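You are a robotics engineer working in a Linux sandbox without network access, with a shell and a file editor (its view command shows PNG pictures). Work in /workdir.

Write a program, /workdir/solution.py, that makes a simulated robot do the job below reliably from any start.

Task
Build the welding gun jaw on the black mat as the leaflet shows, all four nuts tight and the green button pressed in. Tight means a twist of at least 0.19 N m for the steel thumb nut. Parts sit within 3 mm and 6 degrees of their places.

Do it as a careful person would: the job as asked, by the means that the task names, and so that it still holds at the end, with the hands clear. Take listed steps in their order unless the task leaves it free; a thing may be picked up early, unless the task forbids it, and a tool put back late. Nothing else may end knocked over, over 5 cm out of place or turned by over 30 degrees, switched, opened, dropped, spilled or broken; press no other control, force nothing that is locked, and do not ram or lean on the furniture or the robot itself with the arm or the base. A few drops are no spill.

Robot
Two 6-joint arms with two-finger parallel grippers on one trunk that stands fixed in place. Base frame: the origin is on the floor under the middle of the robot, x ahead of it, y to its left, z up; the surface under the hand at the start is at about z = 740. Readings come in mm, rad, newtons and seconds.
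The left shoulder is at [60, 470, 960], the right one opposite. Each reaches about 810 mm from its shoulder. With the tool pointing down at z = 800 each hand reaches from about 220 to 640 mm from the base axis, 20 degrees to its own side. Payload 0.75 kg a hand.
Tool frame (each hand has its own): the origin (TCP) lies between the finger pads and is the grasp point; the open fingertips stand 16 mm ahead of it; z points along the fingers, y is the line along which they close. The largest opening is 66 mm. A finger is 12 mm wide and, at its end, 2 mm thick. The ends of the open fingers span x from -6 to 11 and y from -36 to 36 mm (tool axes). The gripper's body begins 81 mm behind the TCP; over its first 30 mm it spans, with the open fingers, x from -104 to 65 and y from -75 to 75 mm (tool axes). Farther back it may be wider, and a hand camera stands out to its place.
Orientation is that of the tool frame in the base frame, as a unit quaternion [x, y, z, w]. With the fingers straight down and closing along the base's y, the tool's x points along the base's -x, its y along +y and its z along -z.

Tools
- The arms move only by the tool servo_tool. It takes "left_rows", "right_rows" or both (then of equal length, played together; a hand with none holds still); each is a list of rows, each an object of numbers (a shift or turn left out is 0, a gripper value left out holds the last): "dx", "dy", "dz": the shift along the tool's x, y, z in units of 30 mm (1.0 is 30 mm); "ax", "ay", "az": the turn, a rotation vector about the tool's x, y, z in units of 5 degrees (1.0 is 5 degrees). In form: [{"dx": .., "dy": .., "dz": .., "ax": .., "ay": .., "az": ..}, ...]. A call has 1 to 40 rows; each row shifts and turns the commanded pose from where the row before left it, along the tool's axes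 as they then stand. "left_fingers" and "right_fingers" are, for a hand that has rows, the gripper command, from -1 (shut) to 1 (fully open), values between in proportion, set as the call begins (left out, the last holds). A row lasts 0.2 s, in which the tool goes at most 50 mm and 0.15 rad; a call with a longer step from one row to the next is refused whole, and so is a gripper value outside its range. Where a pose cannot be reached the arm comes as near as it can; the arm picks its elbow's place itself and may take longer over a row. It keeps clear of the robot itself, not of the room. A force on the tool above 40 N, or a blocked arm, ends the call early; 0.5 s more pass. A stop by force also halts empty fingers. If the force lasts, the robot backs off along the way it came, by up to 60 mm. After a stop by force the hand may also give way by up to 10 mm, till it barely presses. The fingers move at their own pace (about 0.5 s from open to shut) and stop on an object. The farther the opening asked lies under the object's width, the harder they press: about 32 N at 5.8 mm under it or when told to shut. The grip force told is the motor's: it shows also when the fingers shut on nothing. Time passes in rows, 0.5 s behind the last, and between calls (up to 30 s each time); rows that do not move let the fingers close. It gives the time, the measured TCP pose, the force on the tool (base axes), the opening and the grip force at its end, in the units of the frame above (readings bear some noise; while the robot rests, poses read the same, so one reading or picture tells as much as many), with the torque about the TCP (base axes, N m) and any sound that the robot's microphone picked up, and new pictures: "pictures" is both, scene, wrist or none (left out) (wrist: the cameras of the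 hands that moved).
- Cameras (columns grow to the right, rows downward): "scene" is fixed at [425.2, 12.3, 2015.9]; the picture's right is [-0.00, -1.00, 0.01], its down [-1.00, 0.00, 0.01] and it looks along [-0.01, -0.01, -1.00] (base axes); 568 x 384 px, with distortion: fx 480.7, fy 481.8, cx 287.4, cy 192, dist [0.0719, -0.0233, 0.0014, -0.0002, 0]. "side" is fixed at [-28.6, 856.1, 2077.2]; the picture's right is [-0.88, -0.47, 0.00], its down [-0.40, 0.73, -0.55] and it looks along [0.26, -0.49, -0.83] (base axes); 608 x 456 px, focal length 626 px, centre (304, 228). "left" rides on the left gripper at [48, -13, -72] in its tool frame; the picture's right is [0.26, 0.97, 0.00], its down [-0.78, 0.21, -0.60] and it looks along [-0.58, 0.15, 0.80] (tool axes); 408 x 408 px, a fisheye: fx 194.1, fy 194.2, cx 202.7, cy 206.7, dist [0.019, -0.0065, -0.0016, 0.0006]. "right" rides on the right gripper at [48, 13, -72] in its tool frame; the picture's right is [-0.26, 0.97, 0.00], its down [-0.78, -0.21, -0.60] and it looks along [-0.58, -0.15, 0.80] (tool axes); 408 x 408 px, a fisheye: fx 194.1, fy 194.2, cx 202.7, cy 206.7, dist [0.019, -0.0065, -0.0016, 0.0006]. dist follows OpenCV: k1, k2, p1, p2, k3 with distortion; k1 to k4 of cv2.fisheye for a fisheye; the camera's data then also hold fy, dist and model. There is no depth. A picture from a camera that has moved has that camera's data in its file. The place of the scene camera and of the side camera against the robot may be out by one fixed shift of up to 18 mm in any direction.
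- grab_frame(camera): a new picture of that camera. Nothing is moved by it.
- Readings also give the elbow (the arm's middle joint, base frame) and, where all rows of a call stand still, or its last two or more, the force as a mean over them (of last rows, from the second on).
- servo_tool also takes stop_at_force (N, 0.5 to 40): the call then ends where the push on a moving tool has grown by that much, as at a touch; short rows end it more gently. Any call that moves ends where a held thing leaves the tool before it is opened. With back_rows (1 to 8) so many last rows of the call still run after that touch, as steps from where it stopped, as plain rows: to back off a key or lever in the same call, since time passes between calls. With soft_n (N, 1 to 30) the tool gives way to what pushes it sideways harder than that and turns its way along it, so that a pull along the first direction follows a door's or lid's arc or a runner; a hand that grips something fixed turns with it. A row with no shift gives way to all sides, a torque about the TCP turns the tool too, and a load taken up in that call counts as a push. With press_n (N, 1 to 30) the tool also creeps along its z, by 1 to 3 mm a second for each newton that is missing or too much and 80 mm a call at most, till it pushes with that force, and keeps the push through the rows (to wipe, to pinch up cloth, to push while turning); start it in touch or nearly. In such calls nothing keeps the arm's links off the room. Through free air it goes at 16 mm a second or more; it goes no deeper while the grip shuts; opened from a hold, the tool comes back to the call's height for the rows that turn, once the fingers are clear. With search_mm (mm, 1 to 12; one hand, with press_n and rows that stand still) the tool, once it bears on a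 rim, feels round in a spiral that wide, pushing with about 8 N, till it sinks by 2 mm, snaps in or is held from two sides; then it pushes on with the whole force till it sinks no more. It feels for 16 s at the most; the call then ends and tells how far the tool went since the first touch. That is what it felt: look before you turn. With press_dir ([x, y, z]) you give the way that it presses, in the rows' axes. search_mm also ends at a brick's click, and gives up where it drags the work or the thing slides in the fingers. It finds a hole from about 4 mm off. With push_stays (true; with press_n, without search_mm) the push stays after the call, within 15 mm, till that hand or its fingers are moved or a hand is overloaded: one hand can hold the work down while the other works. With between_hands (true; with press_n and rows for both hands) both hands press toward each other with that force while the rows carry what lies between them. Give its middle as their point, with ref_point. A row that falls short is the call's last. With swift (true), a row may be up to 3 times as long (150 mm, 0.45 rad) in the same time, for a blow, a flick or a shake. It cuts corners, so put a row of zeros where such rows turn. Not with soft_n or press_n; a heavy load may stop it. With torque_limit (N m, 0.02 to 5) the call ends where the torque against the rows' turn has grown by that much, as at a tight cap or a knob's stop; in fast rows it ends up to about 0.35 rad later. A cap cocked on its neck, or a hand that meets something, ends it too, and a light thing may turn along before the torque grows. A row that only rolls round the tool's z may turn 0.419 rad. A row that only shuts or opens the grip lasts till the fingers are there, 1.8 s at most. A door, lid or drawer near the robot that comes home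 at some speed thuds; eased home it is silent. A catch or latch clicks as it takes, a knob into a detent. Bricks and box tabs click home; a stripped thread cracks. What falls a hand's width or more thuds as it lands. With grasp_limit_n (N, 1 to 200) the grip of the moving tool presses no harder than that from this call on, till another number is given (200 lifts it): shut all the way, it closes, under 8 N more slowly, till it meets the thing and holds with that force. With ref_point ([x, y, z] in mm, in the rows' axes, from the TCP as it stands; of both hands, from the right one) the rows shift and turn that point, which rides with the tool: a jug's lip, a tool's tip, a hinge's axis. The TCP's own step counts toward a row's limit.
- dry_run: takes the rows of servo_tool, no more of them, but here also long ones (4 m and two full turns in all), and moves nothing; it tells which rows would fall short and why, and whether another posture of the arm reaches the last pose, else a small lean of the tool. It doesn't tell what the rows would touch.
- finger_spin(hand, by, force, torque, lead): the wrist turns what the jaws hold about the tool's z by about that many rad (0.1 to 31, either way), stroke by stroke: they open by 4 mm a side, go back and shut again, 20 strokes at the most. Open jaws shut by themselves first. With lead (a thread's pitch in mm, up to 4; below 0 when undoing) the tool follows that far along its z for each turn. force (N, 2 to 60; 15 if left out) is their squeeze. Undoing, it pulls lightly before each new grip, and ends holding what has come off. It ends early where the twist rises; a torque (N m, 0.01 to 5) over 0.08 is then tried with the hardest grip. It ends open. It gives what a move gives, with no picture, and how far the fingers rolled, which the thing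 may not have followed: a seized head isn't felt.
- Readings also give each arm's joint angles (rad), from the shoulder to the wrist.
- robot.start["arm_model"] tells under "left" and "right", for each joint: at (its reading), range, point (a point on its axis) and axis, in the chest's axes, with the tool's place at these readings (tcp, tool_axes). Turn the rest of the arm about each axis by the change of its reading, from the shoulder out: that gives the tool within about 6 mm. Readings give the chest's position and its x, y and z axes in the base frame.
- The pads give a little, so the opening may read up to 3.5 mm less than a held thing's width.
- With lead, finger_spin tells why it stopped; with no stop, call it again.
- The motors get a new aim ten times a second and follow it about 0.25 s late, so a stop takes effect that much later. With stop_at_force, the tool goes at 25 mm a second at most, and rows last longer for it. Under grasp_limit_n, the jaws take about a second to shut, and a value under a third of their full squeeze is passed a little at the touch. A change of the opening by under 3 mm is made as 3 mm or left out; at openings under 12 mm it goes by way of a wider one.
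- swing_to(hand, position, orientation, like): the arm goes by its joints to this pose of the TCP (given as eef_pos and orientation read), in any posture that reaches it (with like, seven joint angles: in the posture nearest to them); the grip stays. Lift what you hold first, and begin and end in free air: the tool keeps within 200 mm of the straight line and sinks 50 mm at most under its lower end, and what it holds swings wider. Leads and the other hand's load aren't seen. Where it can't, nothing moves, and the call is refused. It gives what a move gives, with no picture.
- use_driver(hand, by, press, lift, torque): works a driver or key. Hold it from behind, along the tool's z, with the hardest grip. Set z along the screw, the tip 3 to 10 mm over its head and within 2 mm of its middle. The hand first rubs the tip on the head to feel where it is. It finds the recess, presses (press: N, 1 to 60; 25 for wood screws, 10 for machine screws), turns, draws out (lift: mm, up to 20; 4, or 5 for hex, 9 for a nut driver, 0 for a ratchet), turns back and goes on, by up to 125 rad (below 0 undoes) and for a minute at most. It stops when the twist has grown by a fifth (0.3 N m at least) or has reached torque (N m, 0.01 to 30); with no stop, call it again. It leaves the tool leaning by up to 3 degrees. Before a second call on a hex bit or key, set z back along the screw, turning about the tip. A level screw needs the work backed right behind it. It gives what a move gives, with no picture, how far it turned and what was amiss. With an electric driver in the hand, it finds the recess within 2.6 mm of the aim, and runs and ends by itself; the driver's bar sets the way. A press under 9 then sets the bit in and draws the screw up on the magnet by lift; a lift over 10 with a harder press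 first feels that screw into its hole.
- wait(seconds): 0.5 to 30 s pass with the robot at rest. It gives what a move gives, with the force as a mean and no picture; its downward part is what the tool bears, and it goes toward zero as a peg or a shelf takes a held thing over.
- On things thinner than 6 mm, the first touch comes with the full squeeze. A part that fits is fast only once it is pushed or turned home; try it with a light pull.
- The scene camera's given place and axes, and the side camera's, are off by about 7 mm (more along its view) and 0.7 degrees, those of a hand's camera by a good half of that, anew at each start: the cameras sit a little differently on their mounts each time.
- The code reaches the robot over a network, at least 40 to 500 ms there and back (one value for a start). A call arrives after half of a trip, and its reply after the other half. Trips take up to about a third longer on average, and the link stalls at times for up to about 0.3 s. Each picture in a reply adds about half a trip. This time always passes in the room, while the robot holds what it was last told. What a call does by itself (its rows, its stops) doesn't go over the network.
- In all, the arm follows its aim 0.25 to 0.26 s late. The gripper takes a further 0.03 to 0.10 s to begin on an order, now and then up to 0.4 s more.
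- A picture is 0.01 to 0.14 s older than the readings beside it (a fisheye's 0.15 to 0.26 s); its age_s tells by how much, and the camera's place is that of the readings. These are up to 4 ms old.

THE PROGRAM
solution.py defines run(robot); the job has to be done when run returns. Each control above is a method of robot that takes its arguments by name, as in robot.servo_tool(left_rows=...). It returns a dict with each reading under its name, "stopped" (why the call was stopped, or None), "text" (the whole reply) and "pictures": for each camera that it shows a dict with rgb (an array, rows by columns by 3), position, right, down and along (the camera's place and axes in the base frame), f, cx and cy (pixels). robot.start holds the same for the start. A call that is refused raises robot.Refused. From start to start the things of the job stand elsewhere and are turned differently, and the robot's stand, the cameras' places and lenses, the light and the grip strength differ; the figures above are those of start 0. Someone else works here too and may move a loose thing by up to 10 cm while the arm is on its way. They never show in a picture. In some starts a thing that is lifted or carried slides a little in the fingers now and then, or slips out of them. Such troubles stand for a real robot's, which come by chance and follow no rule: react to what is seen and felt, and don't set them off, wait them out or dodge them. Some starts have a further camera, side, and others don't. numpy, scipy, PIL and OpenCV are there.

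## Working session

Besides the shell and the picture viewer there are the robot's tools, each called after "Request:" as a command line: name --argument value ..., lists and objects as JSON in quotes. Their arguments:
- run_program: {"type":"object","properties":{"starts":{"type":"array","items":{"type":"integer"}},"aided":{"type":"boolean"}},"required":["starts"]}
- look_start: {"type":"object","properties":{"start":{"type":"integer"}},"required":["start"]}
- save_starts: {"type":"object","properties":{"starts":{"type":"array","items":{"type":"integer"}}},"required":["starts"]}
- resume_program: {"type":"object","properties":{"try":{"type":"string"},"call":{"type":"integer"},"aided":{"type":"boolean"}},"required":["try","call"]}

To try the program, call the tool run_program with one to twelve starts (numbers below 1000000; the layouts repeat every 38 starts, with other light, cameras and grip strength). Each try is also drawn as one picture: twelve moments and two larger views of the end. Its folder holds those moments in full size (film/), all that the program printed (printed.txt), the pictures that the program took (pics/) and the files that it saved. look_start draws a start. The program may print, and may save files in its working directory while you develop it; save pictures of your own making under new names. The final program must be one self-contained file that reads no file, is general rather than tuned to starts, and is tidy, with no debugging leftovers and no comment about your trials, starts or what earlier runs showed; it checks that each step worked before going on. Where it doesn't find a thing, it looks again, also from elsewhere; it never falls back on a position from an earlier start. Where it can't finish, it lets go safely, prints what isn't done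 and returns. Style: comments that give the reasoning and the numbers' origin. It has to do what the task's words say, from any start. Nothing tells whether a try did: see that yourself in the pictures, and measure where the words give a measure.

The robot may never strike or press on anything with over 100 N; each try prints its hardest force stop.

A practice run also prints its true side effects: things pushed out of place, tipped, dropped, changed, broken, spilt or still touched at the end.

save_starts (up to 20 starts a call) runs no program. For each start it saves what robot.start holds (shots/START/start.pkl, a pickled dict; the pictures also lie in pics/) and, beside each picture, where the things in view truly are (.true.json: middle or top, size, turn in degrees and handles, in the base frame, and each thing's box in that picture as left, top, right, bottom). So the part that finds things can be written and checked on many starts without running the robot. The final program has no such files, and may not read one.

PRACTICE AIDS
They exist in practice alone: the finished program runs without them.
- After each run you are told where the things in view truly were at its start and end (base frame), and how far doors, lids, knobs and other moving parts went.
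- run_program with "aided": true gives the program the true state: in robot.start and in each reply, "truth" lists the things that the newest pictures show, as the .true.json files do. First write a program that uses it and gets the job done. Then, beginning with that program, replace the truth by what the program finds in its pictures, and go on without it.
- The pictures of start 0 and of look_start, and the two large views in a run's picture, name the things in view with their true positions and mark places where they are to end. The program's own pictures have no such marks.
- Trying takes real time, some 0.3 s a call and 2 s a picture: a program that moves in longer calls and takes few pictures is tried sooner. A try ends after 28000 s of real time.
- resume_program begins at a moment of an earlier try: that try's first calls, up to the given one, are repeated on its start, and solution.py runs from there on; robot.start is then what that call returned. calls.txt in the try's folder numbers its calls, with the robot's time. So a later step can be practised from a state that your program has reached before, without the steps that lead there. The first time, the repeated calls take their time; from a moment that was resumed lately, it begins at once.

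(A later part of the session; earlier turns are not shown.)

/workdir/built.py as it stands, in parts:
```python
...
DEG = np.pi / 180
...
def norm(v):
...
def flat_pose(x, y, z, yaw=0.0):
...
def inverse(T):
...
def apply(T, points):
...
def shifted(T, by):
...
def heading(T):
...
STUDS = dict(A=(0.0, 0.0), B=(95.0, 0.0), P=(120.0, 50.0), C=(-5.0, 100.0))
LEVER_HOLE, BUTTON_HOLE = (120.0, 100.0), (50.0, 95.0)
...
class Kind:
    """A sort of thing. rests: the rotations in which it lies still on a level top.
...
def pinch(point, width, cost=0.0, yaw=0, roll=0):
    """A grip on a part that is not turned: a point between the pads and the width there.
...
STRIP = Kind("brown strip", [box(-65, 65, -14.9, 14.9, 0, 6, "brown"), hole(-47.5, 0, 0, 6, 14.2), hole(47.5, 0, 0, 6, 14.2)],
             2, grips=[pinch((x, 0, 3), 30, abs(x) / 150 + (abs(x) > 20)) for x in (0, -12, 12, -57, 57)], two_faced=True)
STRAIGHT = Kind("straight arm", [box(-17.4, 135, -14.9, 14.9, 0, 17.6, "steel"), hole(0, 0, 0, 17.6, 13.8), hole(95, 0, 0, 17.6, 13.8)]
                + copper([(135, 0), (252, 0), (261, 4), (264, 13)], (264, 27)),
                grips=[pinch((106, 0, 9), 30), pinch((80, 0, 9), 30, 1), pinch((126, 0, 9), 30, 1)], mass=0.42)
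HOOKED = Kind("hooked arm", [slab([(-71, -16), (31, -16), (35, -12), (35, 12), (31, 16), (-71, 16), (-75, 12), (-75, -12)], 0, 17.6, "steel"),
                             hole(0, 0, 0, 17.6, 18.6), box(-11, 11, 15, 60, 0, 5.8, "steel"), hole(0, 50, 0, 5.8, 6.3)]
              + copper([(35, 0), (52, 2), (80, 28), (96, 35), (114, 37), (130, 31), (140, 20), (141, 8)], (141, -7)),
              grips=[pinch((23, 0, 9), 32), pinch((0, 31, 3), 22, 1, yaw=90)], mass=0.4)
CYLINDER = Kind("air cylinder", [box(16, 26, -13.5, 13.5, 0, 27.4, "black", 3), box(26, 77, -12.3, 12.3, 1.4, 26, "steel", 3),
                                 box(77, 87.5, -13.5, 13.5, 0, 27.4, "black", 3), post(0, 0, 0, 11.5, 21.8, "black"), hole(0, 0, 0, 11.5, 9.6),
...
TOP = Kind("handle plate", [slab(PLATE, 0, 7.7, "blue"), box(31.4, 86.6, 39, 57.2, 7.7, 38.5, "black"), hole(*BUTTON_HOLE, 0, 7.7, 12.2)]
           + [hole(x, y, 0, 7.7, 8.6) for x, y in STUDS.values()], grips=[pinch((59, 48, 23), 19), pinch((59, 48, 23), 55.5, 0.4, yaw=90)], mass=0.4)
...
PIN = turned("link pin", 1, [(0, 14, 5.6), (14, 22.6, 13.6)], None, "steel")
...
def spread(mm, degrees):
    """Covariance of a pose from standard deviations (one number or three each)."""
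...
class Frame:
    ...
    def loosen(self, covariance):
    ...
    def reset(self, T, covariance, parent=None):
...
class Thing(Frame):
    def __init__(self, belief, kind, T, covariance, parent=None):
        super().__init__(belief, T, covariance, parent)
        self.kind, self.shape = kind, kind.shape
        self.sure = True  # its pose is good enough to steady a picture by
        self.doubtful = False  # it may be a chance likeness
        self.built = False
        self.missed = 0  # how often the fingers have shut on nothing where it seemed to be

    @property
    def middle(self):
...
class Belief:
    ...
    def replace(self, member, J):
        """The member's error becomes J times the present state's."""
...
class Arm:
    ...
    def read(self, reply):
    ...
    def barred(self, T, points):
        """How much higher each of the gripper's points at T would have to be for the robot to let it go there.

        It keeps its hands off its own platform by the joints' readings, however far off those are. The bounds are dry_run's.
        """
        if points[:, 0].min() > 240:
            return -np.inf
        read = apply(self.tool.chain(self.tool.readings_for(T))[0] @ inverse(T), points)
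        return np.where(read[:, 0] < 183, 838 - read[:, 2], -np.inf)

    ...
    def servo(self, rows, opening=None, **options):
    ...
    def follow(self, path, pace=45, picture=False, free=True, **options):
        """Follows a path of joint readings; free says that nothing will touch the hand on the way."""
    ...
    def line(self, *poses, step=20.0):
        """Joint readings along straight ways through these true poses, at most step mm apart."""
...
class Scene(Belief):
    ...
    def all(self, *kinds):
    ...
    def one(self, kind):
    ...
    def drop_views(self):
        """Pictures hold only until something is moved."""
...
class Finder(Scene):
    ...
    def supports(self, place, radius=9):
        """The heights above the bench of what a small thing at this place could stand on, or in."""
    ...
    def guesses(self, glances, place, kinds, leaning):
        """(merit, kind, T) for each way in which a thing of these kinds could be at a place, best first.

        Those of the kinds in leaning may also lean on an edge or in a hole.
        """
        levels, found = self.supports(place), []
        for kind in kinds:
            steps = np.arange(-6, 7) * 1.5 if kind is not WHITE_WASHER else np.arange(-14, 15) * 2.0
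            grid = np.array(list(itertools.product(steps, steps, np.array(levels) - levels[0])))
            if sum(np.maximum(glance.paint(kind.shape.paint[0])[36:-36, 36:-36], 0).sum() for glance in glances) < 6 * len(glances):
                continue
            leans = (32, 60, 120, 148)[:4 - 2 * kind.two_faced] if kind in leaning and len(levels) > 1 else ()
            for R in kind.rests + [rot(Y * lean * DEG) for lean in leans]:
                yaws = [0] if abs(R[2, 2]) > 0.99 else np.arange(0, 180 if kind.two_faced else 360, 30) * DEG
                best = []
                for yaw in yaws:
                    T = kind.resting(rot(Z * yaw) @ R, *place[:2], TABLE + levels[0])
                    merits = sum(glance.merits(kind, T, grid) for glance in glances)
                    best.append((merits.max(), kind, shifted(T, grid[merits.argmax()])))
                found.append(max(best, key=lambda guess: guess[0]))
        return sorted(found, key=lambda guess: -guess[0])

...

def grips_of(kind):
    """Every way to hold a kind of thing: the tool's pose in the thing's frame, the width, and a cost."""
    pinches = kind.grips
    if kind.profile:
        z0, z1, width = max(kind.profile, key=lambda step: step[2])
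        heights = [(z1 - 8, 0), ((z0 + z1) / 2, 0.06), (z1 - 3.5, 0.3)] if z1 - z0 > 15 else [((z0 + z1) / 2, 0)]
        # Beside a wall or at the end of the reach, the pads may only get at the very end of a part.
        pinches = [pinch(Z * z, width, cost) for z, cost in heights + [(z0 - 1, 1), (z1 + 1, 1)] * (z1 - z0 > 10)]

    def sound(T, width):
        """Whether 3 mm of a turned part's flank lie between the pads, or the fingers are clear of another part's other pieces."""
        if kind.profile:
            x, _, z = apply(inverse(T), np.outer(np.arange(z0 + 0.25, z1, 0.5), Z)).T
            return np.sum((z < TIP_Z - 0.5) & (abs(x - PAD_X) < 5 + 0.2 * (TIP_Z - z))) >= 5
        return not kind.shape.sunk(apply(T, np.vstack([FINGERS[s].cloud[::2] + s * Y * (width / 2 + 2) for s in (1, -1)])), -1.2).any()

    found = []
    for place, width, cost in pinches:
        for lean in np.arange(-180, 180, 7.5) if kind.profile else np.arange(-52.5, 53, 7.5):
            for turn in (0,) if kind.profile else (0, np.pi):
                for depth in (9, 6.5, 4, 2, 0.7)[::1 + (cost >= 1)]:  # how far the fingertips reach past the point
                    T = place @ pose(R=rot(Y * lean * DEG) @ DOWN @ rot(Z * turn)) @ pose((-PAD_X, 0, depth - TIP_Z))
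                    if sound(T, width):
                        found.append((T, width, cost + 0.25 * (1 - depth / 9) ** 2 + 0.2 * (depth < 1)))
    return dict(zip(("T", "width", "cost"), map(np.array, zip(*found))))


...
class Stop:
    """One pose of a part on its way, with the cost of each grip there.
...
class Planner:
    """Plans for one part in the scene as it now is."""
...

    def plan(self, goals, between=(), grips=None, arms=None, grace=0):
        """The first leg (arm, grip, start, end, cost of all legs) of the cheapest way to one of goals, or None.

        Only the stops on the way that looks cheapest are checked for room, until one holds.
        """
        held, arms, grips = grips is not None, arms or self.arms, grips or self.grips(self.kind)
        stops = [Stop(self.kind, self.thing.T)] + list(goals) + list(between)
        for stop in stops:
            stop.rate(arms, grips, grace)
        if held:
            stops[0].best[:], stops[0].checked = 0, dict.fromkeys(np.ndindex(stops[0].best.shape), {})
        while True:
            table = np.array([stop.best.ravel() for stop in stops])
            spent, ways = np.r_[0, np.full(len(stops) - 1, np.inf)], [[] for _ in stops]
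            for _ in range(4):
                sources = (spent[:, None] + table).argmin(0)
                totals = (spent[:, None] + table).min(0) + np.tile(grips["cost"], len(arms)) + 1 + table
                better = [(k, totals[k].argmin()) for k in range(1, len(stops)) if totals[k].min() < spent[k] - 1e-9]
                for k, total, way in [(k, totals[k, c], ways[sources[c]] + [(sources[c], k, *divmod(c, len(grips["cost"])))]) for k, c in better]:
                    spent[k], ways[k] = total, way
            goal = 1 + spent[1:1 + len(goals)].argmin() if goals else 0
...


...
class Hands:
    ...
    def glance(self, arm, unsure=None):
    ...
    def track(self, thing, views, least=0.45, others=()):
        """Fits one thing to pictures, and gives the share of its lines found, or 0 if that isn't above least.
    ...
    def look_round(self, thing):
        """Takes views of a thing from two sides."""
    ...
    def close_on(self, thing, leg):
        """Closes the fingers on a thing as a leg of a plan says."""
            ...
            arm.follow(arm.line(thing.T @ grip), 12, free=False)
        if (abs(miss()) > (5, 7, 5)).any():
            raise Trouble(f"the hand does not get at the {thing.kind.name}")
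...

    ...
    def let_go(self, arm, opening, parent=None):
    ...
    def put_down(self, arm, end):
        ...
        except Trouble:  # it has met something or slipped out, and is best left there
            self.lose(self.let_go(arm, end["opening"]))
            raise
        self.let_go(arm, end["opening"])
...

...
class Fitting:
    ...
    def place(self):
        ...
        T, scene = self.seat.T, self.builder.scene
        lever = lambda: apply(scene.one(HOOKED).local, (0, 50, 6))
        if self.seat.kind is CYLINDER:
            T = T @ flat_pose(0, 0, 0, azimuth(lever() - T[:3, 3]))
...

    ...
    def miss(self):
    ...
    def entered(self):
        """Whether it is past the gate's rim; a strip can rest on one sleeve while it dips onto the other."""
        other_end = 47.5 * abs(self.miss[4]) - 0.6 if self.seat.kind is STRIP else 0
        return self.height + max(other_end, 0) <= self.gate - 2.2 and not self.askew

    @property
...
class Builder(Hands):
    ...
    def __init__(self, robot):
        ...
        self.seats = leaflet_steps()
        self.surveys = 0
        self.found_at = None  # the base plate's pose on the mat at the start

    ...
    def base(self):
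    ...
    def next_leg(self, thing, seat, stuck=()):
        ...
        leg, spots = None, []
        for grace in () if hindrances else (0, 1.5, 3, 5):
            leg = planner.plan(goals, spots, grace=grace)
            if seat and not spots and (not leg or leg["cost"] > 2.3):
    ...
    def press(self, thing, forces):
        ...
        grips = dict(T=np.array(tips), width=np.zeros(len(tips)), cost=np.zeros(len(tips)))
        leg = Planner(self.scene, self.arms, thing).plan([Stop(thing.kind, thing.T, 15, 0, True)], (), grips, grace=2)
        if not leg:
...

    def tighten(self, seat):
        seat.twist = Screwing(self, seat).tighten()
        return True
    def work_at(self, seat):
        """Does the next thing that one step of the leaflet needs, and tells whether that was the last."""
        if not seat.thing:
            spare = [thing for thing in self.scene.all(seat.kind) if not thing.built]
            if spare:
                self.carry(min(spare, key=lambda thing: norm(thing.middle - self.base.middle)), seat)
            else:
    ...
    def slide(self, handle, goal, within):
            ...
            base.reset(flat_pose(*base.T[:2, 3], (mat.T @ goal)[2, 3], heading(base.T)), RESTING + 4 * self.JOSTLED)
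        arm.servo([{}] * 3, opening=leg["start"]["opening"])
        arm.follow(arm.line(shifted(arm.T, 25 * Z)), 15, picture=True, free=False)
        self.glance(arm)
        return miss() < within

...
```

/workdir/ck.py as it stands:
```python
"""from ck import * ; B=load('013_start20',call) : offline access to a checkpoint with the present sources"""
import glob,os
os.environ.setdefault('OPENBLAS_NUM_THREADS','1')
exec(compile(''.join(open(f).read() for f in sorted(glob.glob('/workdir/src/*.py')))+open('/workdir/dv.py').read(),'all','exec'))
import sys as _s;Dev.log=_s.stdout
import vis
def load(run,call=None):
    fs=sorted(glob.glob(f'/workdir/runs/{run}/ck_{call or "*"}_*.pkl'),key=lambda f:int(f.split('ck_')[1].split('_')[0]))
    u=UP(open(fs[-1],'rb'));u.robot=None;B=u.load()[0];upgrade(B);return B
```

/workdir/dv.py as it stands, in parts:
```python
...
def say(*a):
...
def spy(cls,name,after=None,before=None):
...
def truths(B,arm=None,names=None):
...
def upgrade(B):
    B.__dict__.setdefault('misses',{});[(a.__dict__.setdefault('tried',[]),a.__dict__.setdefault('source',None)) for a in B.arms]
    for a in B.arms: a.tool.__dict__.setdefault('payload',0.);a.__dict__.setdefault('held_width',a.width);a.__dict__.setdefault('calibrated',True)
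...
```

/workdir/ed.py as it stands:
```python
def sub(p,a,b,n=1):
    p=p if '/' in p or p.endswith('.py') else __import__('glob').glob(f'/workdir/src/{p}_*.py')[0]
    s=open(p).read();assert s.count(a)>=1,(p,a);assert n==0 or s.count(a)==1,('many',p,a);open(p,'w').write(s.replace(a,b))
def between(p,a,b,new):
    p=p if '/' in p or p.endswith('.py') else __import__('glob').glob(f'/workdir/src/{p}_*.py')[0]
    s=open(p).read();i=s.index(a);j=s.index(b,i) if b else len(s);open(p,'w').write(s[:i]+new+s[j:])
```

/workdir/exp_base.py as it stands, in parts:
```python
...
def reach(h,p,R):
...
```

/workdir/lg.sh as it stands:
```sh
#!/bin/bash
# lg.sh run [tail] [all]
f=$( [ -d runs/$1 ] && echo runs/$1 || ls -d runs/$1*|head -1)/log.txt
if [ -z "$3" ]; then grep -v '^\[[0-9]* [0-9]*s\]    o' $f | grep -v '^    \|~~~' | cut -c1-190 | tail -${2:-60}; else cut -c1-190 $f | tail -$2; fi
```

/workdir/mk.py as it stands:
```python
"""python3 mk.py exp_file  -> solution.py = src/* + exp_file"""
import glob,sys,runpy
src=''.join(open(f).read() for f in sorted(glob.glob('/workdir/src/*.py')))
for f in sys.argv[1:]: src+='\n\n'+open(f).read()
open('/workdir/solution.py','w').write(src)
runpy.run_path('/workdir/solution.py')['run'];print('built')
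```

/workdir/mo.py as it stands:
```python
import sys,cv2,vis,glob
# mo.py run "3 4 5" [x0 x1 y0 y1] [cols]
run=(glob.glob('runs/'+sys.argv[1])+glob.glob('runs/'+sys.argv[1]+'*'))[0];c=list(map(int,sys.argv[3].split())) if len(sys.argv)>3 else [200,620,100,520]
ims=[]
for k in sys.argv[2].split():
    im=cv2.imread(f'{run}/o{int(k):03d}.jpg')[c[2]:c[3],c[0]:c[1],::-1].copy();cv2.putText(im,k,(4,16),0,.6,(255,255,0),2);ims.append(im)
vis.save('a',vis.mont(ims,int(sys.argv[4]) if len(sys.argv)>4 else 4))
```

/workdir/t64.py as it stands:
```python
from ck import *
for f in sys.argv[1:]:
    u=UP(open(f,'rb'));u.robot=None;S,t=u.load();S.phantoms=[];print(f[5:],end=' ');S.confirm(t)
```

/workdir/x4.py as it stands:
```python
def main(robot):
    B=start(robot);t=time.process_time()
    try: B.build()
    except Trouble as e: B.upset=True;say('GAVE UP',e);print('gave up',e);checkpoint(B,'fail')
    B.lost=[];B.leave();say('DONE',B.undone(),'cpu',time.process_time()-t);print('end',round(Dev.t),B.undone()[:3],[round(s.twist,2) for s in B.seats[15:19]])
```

View /workdir/v/a.png

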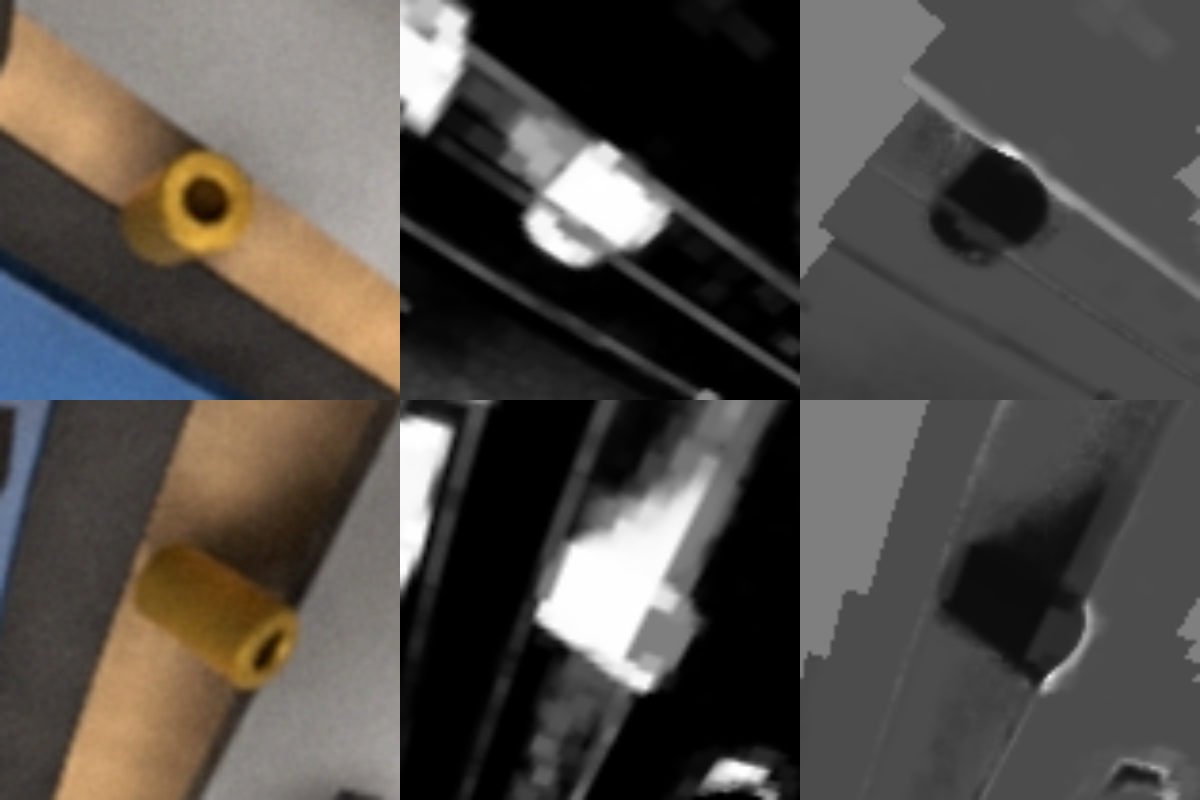

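```bash
cd /workdir; cp -r src src_bak8; cat > e8.py <<'E'
from ed import *
sub('g','''        levels, found = self.supports(place), []
''','''        levels, edge_near, found = self.supports(place), len(self.supports(place) + self.supports(place, 20)) > 2, []
''')
sub('g','if kind in leaning and len(levels) > 1 else ()','if kind in leaning and edge_near else ()')
sub('e','''It keeps its hands off its own platform by the joints' readings, however far off those are. The bounds are dry_run's.''',
 '''It keeps its hands off its own platform by the joints' readings, however far off those are. The bounds are
        dry_run's (x 183, z 838) and the further margin that a moving arm keeps.''')
sub('e','np.where(read[:, 0] < 183, 838 - read[:, 2], -np.inf)','np.where(read[:, 0] < 184, 845 - read[:, 2], -np.inf)')
sub('h','''def grips_of(kind):
    """Every way to hold a kind of thing: the tool's pose in the thing's frame, the width, and a cost."""
    pinches = kind.grips
''','''def grips_of(kind, pinches=None):
    """Every way to hold a kind of thing: the tool's pose in the thing's frame, the width, and a cost."""
    pinches = pinches or kind.grips
''')
sub('h','''    def plan(self, goals, between=(), grips=None, arms=None, grace=0):
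        """The first leg (arm, grip, start, end, cost of all legs) of the cheapest way to one of goals, or None.

        Only the stops on the way that looks cheapest are checked for room, until one holds.
        """
        held, arms, grips = grips is not None, arms or self.arms, grips or self.grips(self.kind)
        stops = [Stop(self.kind, self.thing.T)] + list(goals) + list(between)
''','''    def plan(self, goals, between=(), grips=None, arms=None, grace=0):
        """The first leg (arm, grip, start, end, cost of all legs) of the cheapest way to one of goals, or None.

        arms, if given, have the grips already. Only the stops on the way that looks cheapest are checked for room, until one holds.
        """
        held, arms, grips = arms is not None, arms or self.arms, grips or self.grips(self.kind)
        stops = [Stop(self.kind, self.thing.T, drop=0.8)] + list(goals) + list(between)  # the part's height is known no better
''')
sub('j','(), grips, grace=2)','(), grips, self.arms, 2)')
sub('d','''        self.missed = 0  # how often the fingers have shut on nothing where it seemed to be
''','''        self.missed = 0  # how often the fingers have shut on nothing where it seemed to be
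        self.legs = 0  # how often it has been put down on the bench
''')
sub('i','''        self.let_go(arm, end["opening"])
        thing.reset(''','''        self.let_go(arm, end["opening"]).legs += 1
        thing.reset(''')
sub('j','''        for grace in () if hindrances else (0, 1.5, 3, 5):
''','''        # The margins shrink until there is a way, and for a part that has been round the bench to no avail.
        for grace in () if hindrances else (0, 1.5, 3, 5)[min(thing.legs // 3, 2):]:
''')
sub('i','''        if (abs(miss()) > (5, 7, 5)).any():''','''        if (abs(miss()) > (5, 7, 7.5 if thing.kind in (STRAIGHT, HOOKED, TOP) else 5)).any():''')
sub('j','''        """Whether it is past the gate's rim; a strip can rest on one sleeve while it dips onto the other."""
        other_end = 47.5 * abs(self.miss[4]) - 0.6 if self.seat.kind is STRIP else 0
        return self.height + max(other_end, 0) <= self.gate - 2.2 and not self.askew
''','''        """Whether it is past the gate's rim, and not beside it; a strip can rest on one sleeve while it dips onto the other."""
        other_end = 47.5 * abs(self.miss[4]) - 0.6 if self.seat.kind is STRIP else 0
        return self.height + max(other_end, 0) <= self.gate - 2.2 and norm(self.miss[:2]) < 5 and not self.askew
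''')
sub('j','''        lever = lambda: apply(scene.one(HOOKED).local, (0, 50, 6))
''','''        lever = lambda: apply(scene.one(HOOKED).local, LEVER)
''')
sub('c','''CYLINDER = Kind(''','''LEVER = (0, 50, 6)  # the top of the hole in the hooked arm's lever
HOOKED_ENDS = [pinch((105, 36, 9), 15.6), pinch((-52, 0, 9), 32, 0.3)]  # the grips that turn it on its bush; the farther out, the finer
CYLINDER = Kind(''')
sub('j','''    def tighten(self, seat):
''','''    def square_up(self):
        """Turns the hooked arm back on its bush, if a touch has taken its lever's hole out of the eye's reach. Tells whether it was in reach."""
        hooked, swivelling = self.scene.one(HOOKED), [thing for thing in self.scene.all(HOOKED, CYLINDER) if thing.built]
        views = self.look_round(hooked)
        for thing in swivelling:
            thing.loosen(spread(0.2, (0.3, 0.3, 4)))
            self.track(thing, views)
        self.scene.drop_views()
        off = apply(hooked.local, LEVER)[0] - LEVER_HOLE[0]
        if abs(off) < 2.2 or self.swivels >= 6:  # the pin's and the cylinder's play make up for 2 mm
            return True
        self.swivels += 1
        pivot = flat_pose(*STUDS["P"], 0)
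        goal = pivot @ flat_pose(0, 0, 0, off / LEVER[1]) @ inverse(pivot) @ hooked.local
        leg = Planner(self.scene, self.arms, hooked).plan([Stop(HOOKED, self.base.T @ goal, 10, 2)], (), grips_of(HOOKED, HOOKED_ENDS), grace=2)
        if not leg:
            return True
        arm, grip = leg["arm"], inverse(leg["seen at"]) @ leg["start"]["tool"]
        self.close_on(hooked, leg)
        for _ in range(2):
            arm.follow(arm.line(self.base.T @ goal @ grip, step=4), 6, free=False)
        hooked.local = goal
        self.base.loosen(4 * self.JOSTLED)
        self.withdraw(arm, leg["start"]["opening"])
        return False

    def withdraw(self, arm, opening):
        """Lets go of a part of the work, and rises clear of it."""
        arm.servo([{}] * 3, opening=opening)
        arm.follow(arm.line(shifted(arm.T, 25 * Z)), 15, picture=True, free=False)
        self.glance(arm)

    def tighten(self, seat):
''')
sub('j','''        arm.servo([{}] * 3, opening=leg["start"]["opening"])
        arm.follow(arm.line(shifted(arm.T, 25 * Z)), 15, picture=True, free=False)
        self.glance(arm)
        return miss() < within''','''        self.withdraw(arm, leg["start"]["opening"])
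        return miss() < within''')
sub('j','''        if not seat.thing:
            spare =''','''        if not seat.thing:
            if seat.kind in (CYLINDER, PIN) and not self.square_up():
                return False
            spare =''')
sub('j','''        self.surveys = 0
''','''        self.surveys, self.swivels = 0, 0
''')
s=open('dv.py').read()
s=s.replace("B.__dict__.setdefault('misses',{});","B.__dict__.setdefault('misses',{});B.__dict__.setdefault('swivels',0);[t.__dict__.setdefault('legs',0) for t in B.scene.things];")
open('dv.py','w').write(s)
s=open('x4.py').read()
s=s.replace("def main(robot):","spy(Builder,'square_up',lambda s,r,dt:(say('  SQUARE',r,'lever',apply(s.scene.one(HOOKED).local,LEVER),'cyl',round(heading(s.scene.one(CYLINDER).local)/DEG,1)),truths(s,names='hooked'),truths(s,names='cylinder')))\ndef main(robot):")
open('x4.py','w').write(s)
E
python3 e8.py; python3 t64.py runs/043_start14/cf_{73,82,91,100,109,118}.pkl; cat sim.py | head -60; ls runs/043_start33/ck_*
```

```text
043_start14/cf_73.pkl [0 0s]   confirm brass bush True [475. 243. 756.] [('bush', 122, 0.9, 47), ('bush', 121, 0.96, 45), ('bush', 62, 0.61, 77)] cpu0.9
043_start14/cf_82.pkl [0 0s]   confirm brass bush True [475. 243. 756.] [('bush', 118, 0.97, 45), ('bush', 104, 0.82, 48), ('bush', 62, 0.66, 78)] cpu0.9
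043_start14/cf_91.pkl [0 0s]   confirm brass bush True [475. 242. 756.] [('bush', 110, 0.81, 48), ('bush', 107, 0.77, 43), ('bush', 64, 0.58, 78)] cpu0.9
043_start14/cf_100.pkl [0 0s]   confirm brass bush True [475. 242. 756.] [('bush', 125, 0.94, 47), ('bush', 118, 0.92, 45), ('bush', 65, 0.61, 77)] cpu0.9
043_start14/cf_109.pkl [0 0s]   confirm brass bush True [475. 242. 756.] [('bush', 116, 0.95, 45), ('bush', 116, 0.86, 48), ('bush', 63, 0.57, 81)] cpu0.9
043_start14/cf_118.pkl [0 0s]   confirm brass bush True [475. 243. 756.] [('bush', 116, 0.96, 45), ('bush', 105, 0.82, 48), ('bush', 69, 0.62, 80)] cpu0.9
"""offline planning test on the true layouts: python3 sim.py seed layouts.."""
from ck import *
import tab
class Fake:
    def __init__(s,n): s.start=pickle.load(open(f'/workdir/shots/{n}/start.pkl','rb'))
import io;Dev.log=io.StringIO()
exec(open('aid.py').read())
F=Fake(0)
NAME={BUSH:'brass pivot bush',SLEEVE:'white insulating sleeve',SPACER:'black spacer',PIN:'steel link pin',BUTTON:'green trigger button'}
def real(s):
    fs=sorted(glob.glob(f'/workdir/runs/03[89]_start{s}/ck_*'))[-1:] or sorted(glob.glob(f'/workdir/runs/04[0-9]_start{s}/ck_*'),key=lambda f:int(f.split('ck_')[1].split('_')[0]))[:1]
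    if not fs: return None
    u=UP(open(fs[0],'rb'));u.robot=None;B=u.load()[0];upgrade(B);B.seats=leaflet_steps();return B
def make(s,seed):
    rng=np.random.default_rng(seed*100+s);B=real(s) if seed%2==0 else None
    if B:
        if s==31: c=B.scene.one(CYLINDER);c.local=CYLINDER.resting(rot(Z*heading(c.T)),*c.middle[:2],740)
        S=B.scene;x0=B.base.T[0,3]-205;y0=B.base.T[1,3];return fill(B,S,rng,x0,y0)
    B=Builder(F);S=B.scene;T=tab.truth(s);from_truth(S,T)
    base=B.base.T;x0=base[0,3]-205;y0=base[1,3]
    S.bench=np.array([(max(x0,165),y0-700,740),(x0+640,y0-700,740),(x0+640,y0+560,740),(max(x0,165),y0+560,740)],float)
    S.put(LEAFLET,shifted(base@flat_pose(105,240,0),-2.2*Z),RESTING)
    st=S.all(STRIP)
    if len(st)==2: S.put(RACK,flat_pose(*(st[0].middle+st[1].middle)[:2]/2,740,heading(st[0].T)),RESTING)
    for t in T:
        if t['tilt']:
            k={v:k for k,v in NAME.items()}.get(t['name']) or {'small air cylinder':CYLINDER,'brown insulating strip':STRIP}[t['name']]
            R=rot(Z*(rng.uniform(0,6.3) if k.profile else t['yaw']*DEG))@(rot(Y*t['tilt']*DEG) if k.profile else np.eye(3))
            S.put(k,k.resting(R,*t['centre'][:2],max(t['foot_top_z'][0],740)),RESTING)
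    return fill(B,S,rng,x0,y0)
def fill(B,S,rng,x0,y0):
    for k in S.lacking(MOVABLE):
        while 1:
            p=np.array([rng.uniform(x0+20,x0+430),rng.uniform(y0-130,y0+400),740]);G=Ground(S.things)
            pts=p+np.vstack([[0,0,0],13*circle(Z,8)]);h=G.under(pts,0)
            if h.max()-h.min()<1 and h.max()<760 and abs(h.max()-742)>1 and abs(h.max()-750)>1.5 and norm(p[:2]-(60,470))<760: break
        R=k.rests[rng.choice(len(k.rests),p=[.6,.1,.2,.1])] if k is NUT else np.eye(3)
        S.put(k,k.resting(rot(Z*rng.uniform(0,6.3))@R,*p[:2],h.max()),RESTING)
    for t in S.all(*MOVABLE): t.local=shifted(t.local,rng.normal(size=3)*(1,1,.5))
    return B,rng
def play(s,seed,verbose=False):
    B,rng=make(s,seed);S=B.scene;out=[];t0=time.time()
    for i,seat in enumerate(B.seats):
        if seat.kind is STRAIGHT:
            p=B.workplace(B.seats[4].thing)
            def _carry(thing):
                try: leg,h=B.next_leg(thing,None)
                except Trouble: out.append('**NOROOM**');raise
                out.append(f'room:{thing.kind.name.split()[1]}');thing.local=shifted(leg['end']['part'],rng.normal(size=3)*(3,3,.5))
            B.carry=_carry;S.ghosts=B.outlook(p)
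            try:
                for _ in range(9):
                    if B.make_room(): break
            except Trouble: pass
            del B.carry
            d=gap(B.base.T,p)
            if norm(d)>1e-3:
                ok=B.slide_leg(B.seats[4].thing,p)
                out.append(f"slide{d[0]:.0f},{d[1]:.0f},{d[5]/DEG:.0f}{ok['arm'].side[0] if ok else ' **NOSLIDE**'}");home=B.base.T;B.base.local=p
        notes=[]
runs/043_start33/ck_120_421.1.pkl
runs/043_start33/ck_131_461.4.pkl
runs/043_start33/ck_148_512.4.pkl
runs/043_start33/ck_236_808.4.pkl
runs/043_start33/ck_255_862.6.pkl
runs/043_start33/ck_272_920.0.pkl
runs/043_start33/ck_289_976.4.pkl
runs/043_start33/ck_309_1033.0.pkl
runs/043_start33/ck_36_156.5.pkl
runs/043_start33/ck_375_1232.7.pkl
runs/043_start33/ck_376_1233.9.pkl
runs/043_start33/ck_391_1279.5.pkl
runs/043_start33/ck_392_1280.7.pkl
runs/043_start33/ck_406_1321.1.pkl
runs/043_start33/ck_419_1355.5.pkl
runs/043_start33/ck_51_202.3.pkl
runs/043_start33/ck_67_251.9.pkl
runs/043_start33/ck_81_295.0.pkl
runs/043_start33/ck_95_334.9.pkl
```

```bash
cd /workdir; echo "Dev.upto=11" > upto.py; python3 mk.py dv.py x4.py upto.py; (nohup python3 sim.py 2 $(seq 0 37) > sim_e8.txt 2>&1 &)
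```

```text
built
```

Request:
resume_program --try "043_start33" --call 309 --aided true

```text
start 33: the program ran to its end; ended at 1120 s after 30 calls; force stops 0; side effects: none; picture: runs/044_start33/film.png
truly, at the start (base frame, mm): brown insulating strip middle [252.0, -284.0, 755.0], turned -87.0 degrees; white insulating sleeve middle [252.0, 286.0, 763.0], turned 107.0 degrees; white thrust washer middle [563.0, 328.0, 769.0], turned -94.0 degrees; brown insulating washer middle [554.0, 178.0, 768.0], turned -94.0 degrees; brown insulating strip middle [309.0, -281.0, 755.0], turned -87.0 degrees; white insulating sleeve middle [389.0, 425.0, 755.0], turned -16.0 degrees; white thrust washer middle [558.0, 253.0, 769.0], turned -94.0 degrees; brown insulating washer middle [499.0, 182.0, 768.0], turned -94.0 degrees; straight copper arm middle [260.0, -50.0, 749.0], turned -95.0 degrees; brass pivot bush middle [277.0, 388.0, 755.0], turned 55.0 degrees; hooked copper arm middle [266.0, 244.0, 749.0], turned -95.0 degrees; small air cylinder middle [372.0, -338.0, 754.0], turned -91.0 degrees; steel link pin middle [625.0, 72.0, 751.0], turned 160.0 degrees; black spacer middle [426.0, 436.0, 749.0], turned -29.0 degrees; blue handle plate middle [525.0, -449.0, 760.0], turned -141.0 degrees; green trigger button middle [356.0, 400.0, 749.0], turned 2.0 degrees
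truly, at the end (base frame, mm): brown insulating strip middle [361.0, 38.0, 784.0], turned 90.0 degrees; white insulating sleeve middle [361.0, 87.0, 766.0], turned 158.0 degrees; white thrust washer middle [411.0, -34.0, 780.0], turned -137.0 degrees; brown insulating washer middle [554.0, 178.0, 768.0], turned -94.0 degrees; brown insulating strip middle [360.0, 40.0, 754.0], turned 90.0 degrees; white insulating sleeve middle [361.0, -8.0, 766.0], turned 113.0 degrees; white thrust washer middle [411.0, -32.0, 754.0], turned -162.0 degrees; brown insulating washer middle [499.0, 182.0, 768.0], turned -94.0 degrees; straight copper arm middle [369.0, -41.0, 764.0], turned -90.0 degrees; brass pivot bush middle [411.0, -33.0, 766.0], turned -76.0 degrees; hooked copper arm middle [432.0, -72.0, 763.0], turned -91.0 degrees; small air cylinder middle [462.0, 30.0, 765.0], turned -89.0 degrees; steel link pin middle [463.0, -34.0, 774.0], turned 114.0 degrees; black spacer middle [461.0, 91.0, 772.0], turned -102.0 degrees; blue handle plate middle [525.0, -449.0, 760.0], turned -141.0 degrees; green trigger button middle [356.0, 400.0, 749.0], turned 2.0 degrees
                                                                                                                                                             ^^^^^^^^^^^^^^^^^^^
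<run_path>.Abort: time
```

```bash
cd /workdir; ./lg.sh 044 70 all | grep -v "^    \|File\|Trace" | cut -c1-170; cat sim_e8.txt | cut -c1-260
```

```text
[333 1106s]    track air cylinder 0.55
[333 1106s]      gate 28 h 32.4 miss [-2.    0.3  -0.08  1.05  0.1 ]
[334 1109s]    o15 l 0.85 s1.6 n3 F[-0.66  0.54  1.59] w12.6 z794 cpu0.0
[334 1109s]    track air cylinder 0.56
[334 1109s]      gate 28 h 20.1 miss [-1.02  0.48 -0.    0.34  0.01]
[335 1111s]    o16 l 0.87 s1.3 n3 F[-1.54  1.29 -2.  ] w12.6 z794 cpu0.0
[335 1111s]    track air cylinder 0.54
[335 1111s]      gate 20 h 20.0 miss [-1.97  0.75 -0.12  0.61  0.34]
[336 1115s]    o17 l 0.86 s1.0 n3 F[-4.34  6.69  6.76] w12.6 z792 cpu0.0
[336 1115s]    track air cylinder 0.54
[336 1115s]      gate 20 h 17.8 miss [-0.94  2.06  0.05  0.31  0.33]
[338 1119s] SEAT 11 link pin wall 543 cpu 5
[339 1120s]    o18 l 0.83 s0.7 n5 F[ 4.26 -4.02 -3.1 ] w29.5 z815 cpu0.0
[339 1120s]    track link pin 0.49
[339 1120s]   RESULT [-1.19  1.34 -1.52] z 12.5 tilt 1.6 base [365.57  87.56] -89.7
[339 1120s]     TRUE steel link pin [122.1  96.7  31.2] yaw 114.0 tilt 7 foot/top [18.7 43.7]
[339 1120s] SEAT 12 handle plate wall 545 cpu 5
<run_path>.Abort: time

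[339 1120s] CHECKPOINT fail
0 [487   2] 0bus:via,r37 3was:l45g1.5 4str:r37 room:button slide-17,-66,-12r 6arm:via 7was:via 10spa:l45 11pin:via 15nut:via,r37,arc97 16nut:via 17nut:via 18nut:l38,arc45 19but:via 46s
1 [360  84] slide-45,15,0l 5arm:clear nut 6arm:via 18nut:via,via,r38 19s
2 [359  87] 1sle:via 2sle:l37 slide-45,15,0l 6arm:via 20s
3 [375 200] 4str:via slide-30,30,0l 8str:via 9cyl:via 12pla:via 15nut:via,l45 16nut:via,l38 17nut:l45 22s
4 [462 -51] 0bus:via 3was:l45g1.5 4str:r37 slide-45,-120,0r 6arm:clear nut,via 7was:via 10spa:l45 11pin:via 14was:l53 15nut:via,r37 16nut:via 17nut:via 18nut:via,arc82 19but:via 39s
5 [375 132] 0bus:via,l38 4str:viag3 slide-31,9,-12l 9cyl:via 19s
6 [410 214] 4str:via slide-45,45,0l 8str:via 9cyl:via 12pla:via 15nut:via,l38 17nut:via,l38 18nut:via,l45 27s
7 [461 217] 4str:via room:pin slide-45,45,0l 5arm:clear nut 8str:via 9cyl:via 11pin:via 12pla:viag1.5 15nut:via,l37 17nut:arc105 25s
8 [386 131] slide-17,9,-12l 6arm:via 12pla:via 17nut:arc97 19but:via,l38 16s
9 [454 -81] 0bus:via 2sle:l38 3was:viag1.5 4str:r37 slide-58,-146,12r 6arm:via 7was:via 10spa:via 11pin:via 14was:viag1.5 16nut:via 17nut:via,r37 18nut:via,arc97 19but:via 38s
10 [375  84] slide-30,15,0l 6arm:via 8str:r0g1.5 15nut:**NONE thumb nut [621, -12, 751] y173 t52** 16s
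11 [469 209] 4str:via slide-31,39,-12l 8str:via 9cyl:via 12pla:via 17nut:arc105 18s
12 [479 270] 0bus:l45 4str:via slide-31,54,-12l 5arm:clear nut 8str:via 9cyl:via 12pla:via 16nut:via,via,l37 17nut:arc97 28s
13 [438 253] 2sle:via,l37 4str:via room:nut room:nut slide-16,39,-12l 8str:via 9cyl:via 12pla:via 18nut:via,l38 29s
14 [410 219] 0bus:l53 4str:via slide-45,45,0l 8str:via 9cyl:via 12pla:via 15nut:via,l37 19but:via,via 32s
15 [442 219] 4str:via slide-15,45,0l 8str:via 9cyl:via 12pla:via 16nut:via,l37 17nut:arc105 18nut:via,l37 24s
16 [405 211] 4str:via 6arm:clear nut,via 8str:via 9cyl:via 12pla:via 19but:via,l38 17s
17 [424 206] 1sle:l45 4str:via slide-31,39,-12l 8str:via 9cyl:via 12pla:via,via 17nut:arc105 20s
18 [383 143] slide-17,24,-12l 6arm:via 9cyl:via 17nut:arc105 12s
19 [477 264] 0bus:l45 1sle:via 2sle:l37 4str:via slide-30,45,0l 8str:via 9cyl:via 10spa:l37 12pla:via 16nut:via 17nut:arc105 30s
20 [359 121] 6arm:via 9cyl:via 12pla:via 19but:via,l38 14s
21 [410 153] 1sle:via,l37 4str:via slide-45,30,0l 6arm:clear nut 9cyl:via 12pla:via 15nut:via,l37 17nut:arc90 31s
22 [373 208] 0bus:l38 4str:via slide-30,30,0l 6arm:via 8str:via 9cyl:via 12pla:via 19s
23 [424 -49] slide-30,-120,0r 6arm:clear nut,via 7was:via 11pin:via 14was:l37 17nut:**NONE thumb nut [630, 159, 752] y113 t90** 18nut:l45,arc97 19but:via 31s
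```

```bash
cd /workdir; head -40 runs/044_start33/log.txt | cut -c1-170; python3 mo.py 044_start33 "3 4 5 17 18" "100 716 0 616" 3
```

```text
[309 0s] restored /workdir/runs/043_start33/ck_309_1033.0.pkl 0.021999999999999895
[309 0s] SEAT 11 link pin wall 474 cpu 1
[312 1046s]    o0 r 0.81 s1.1 n7 F[-4.08 -4.21  0.21] w65.9 z863 cpu0.1
[313 1050s]    o1 r 0.84 s1.3 n7 F[2.26 1.95 0.63] w65.9 z861 cpu0.0
[313 1050s]    track hooked arm 0.70
[313 1050s]   plan right g2 cost 1.12 tilt 7 q6 -64 open 32 rise 0.0  -> GOAL [417. -30. 759.] tilt 7 q6 -54 open 32 rise 0.0  cpu0.0
[314 1055s]    o2 r 0.84 s1.0 n4 F[-5.33 -3.84  0.84] w32.0 z802 cpu0.0
[315 1057s]    o3 r 0.81 s1.0 n4 F[0.24 0.28 1.59] w32.0 z764 cpu0.0
[320 1066s]    o4 r 0.73 s1.0 n5 F[ 0.6   0.84 -2.42] w31.0 z790 cpu0.0
[320 1066s]   SQUARE False lever [120.02 100.37  20.19] cyl 0.0
[320 1066s]     TRUE hooked copper arm [159.2  66.6  20.1] yaw -92.0 tilt 7 foot/top [-4.3 45.7]
[320 1066s]     TRUE small air cylinder [57.  96.2 22.2] yaw -89.0 tilt 0 foot/top [ 8.7 36.7]
[321 1068s]    o5 r 0.81 s2.3 n7 F[-0.07 -0.3  -2.44] w65.9 z862 cpu0.1
[322 1072s]    o6 r 0.87 s1.8 n6 F[-3.03 -4.13  0.03] w65.9 z865 cpu0.1
[322 1072s]   SQUARE True lever [120.2  100.69  19.97] cyl 0.6
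[322 1072s]     TRUE hooked copper arm [159.8  65.6  20.1] yaw -92.0 tilt 7 foot/top [-4.3 45.7]
[322 1072s]     TRUE small air cylinder [58.  96.  22.2] yaw -89.0 tilt 0 foot/top [ 8.7 36.7]
[325 1085s]    o7 l 0.97 s0.3 n2 F[-6.55  3.97  1.33] w65.9 z809 cpu0.0
[326 1088s]    o8 l 0.87 s1.3 n2 F[ 5.62 -3.67 -2.17] w65.9 z811 cpu0.0
[326 1088s]   confirm link pin True [631.  73. 751.] [('pin', 59, 0.94, 2)] cpu0.4
[326 1088s]   plan left g0 cost 2.67 tilt 39 q6 -11 open 30 rise 0.0  -> GOAL [466. -32. 757.] tilt 38 q6 72 open 30 rise 1.3  cpu0.1
[326 1088s]   plan left g0 cost 2.67 tilt 39 q6 -11 open 30 rise 0.0  -> GOAL [466. -32. 757.] tilt 38 q6 72 open 30 rise 1.3  cpu0.5
[327 1092s]    o9 l 0.91 s1.0 n1 F[-6.98  4.65  1.69] w29.9 z798 cpu0.0
[328 1094s]    o10 l 0.80 s2.7 n3 F[-5.71  4.23  2.67] w29.9 z772 cpu0.0
[329 1096s]   hold w12.6 mid [ 8.04  0.02 21.73]
[330 1098s]    o11 l False F[ 6.25 -4.73 -3.31] w12.6 z806 cpu0.0
[330 1098s]   plan left g4 cost 2.24  -> GOAL [466. -32. 757.] tilt 38 q6 58 open 30 rise 3.3  cpu0.0
[331 1102s]    o12 l 0.82 s1.7 n4 F[ 1.04 -0.95  1.49] w12.6 z839 cpu0.0
[332 1104s]    o13 l 0.84 s2.2 n4 F[-0.52  0.67  1.44] w12.6 z837 cpu0.0
[332 1104s]    track air cylinder 0.67
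[332 1104s]      gate 28 h 62.1 miss [-0.02 -0.43  0.43  0.01 -0.13]
[333 1106s]    track link pin 0.60
[333 1106s]    o14 l 0.76 s1.5 n3 F[-1.97  1.75  1.77] w12.6 z807 cpu0.0
[333 1106s]    track air cylinder 0.55
[333 1106s]      gate 28 h 32.4 miss [-2.    0.3  -0.08  1.05  0.1 ]
[334 1109s]    o15 l 0.85 s1.6 n3 F[-0.66  0.54  1.59] w12.6 z794 cpu0.0
[334 1109s]    track air cylinder 0.56
[334 1109s]      gate 28 h 20.1 miss [-1.02  0.48 -0.    0.34  0.01]
[335 1111s]    o16 l 0.87 s1.3 n3 F[-1.54  1.29 -2.  ] w12.6 z794 cpu0.0
[335 1111s]    track air cylinder 0.54
```

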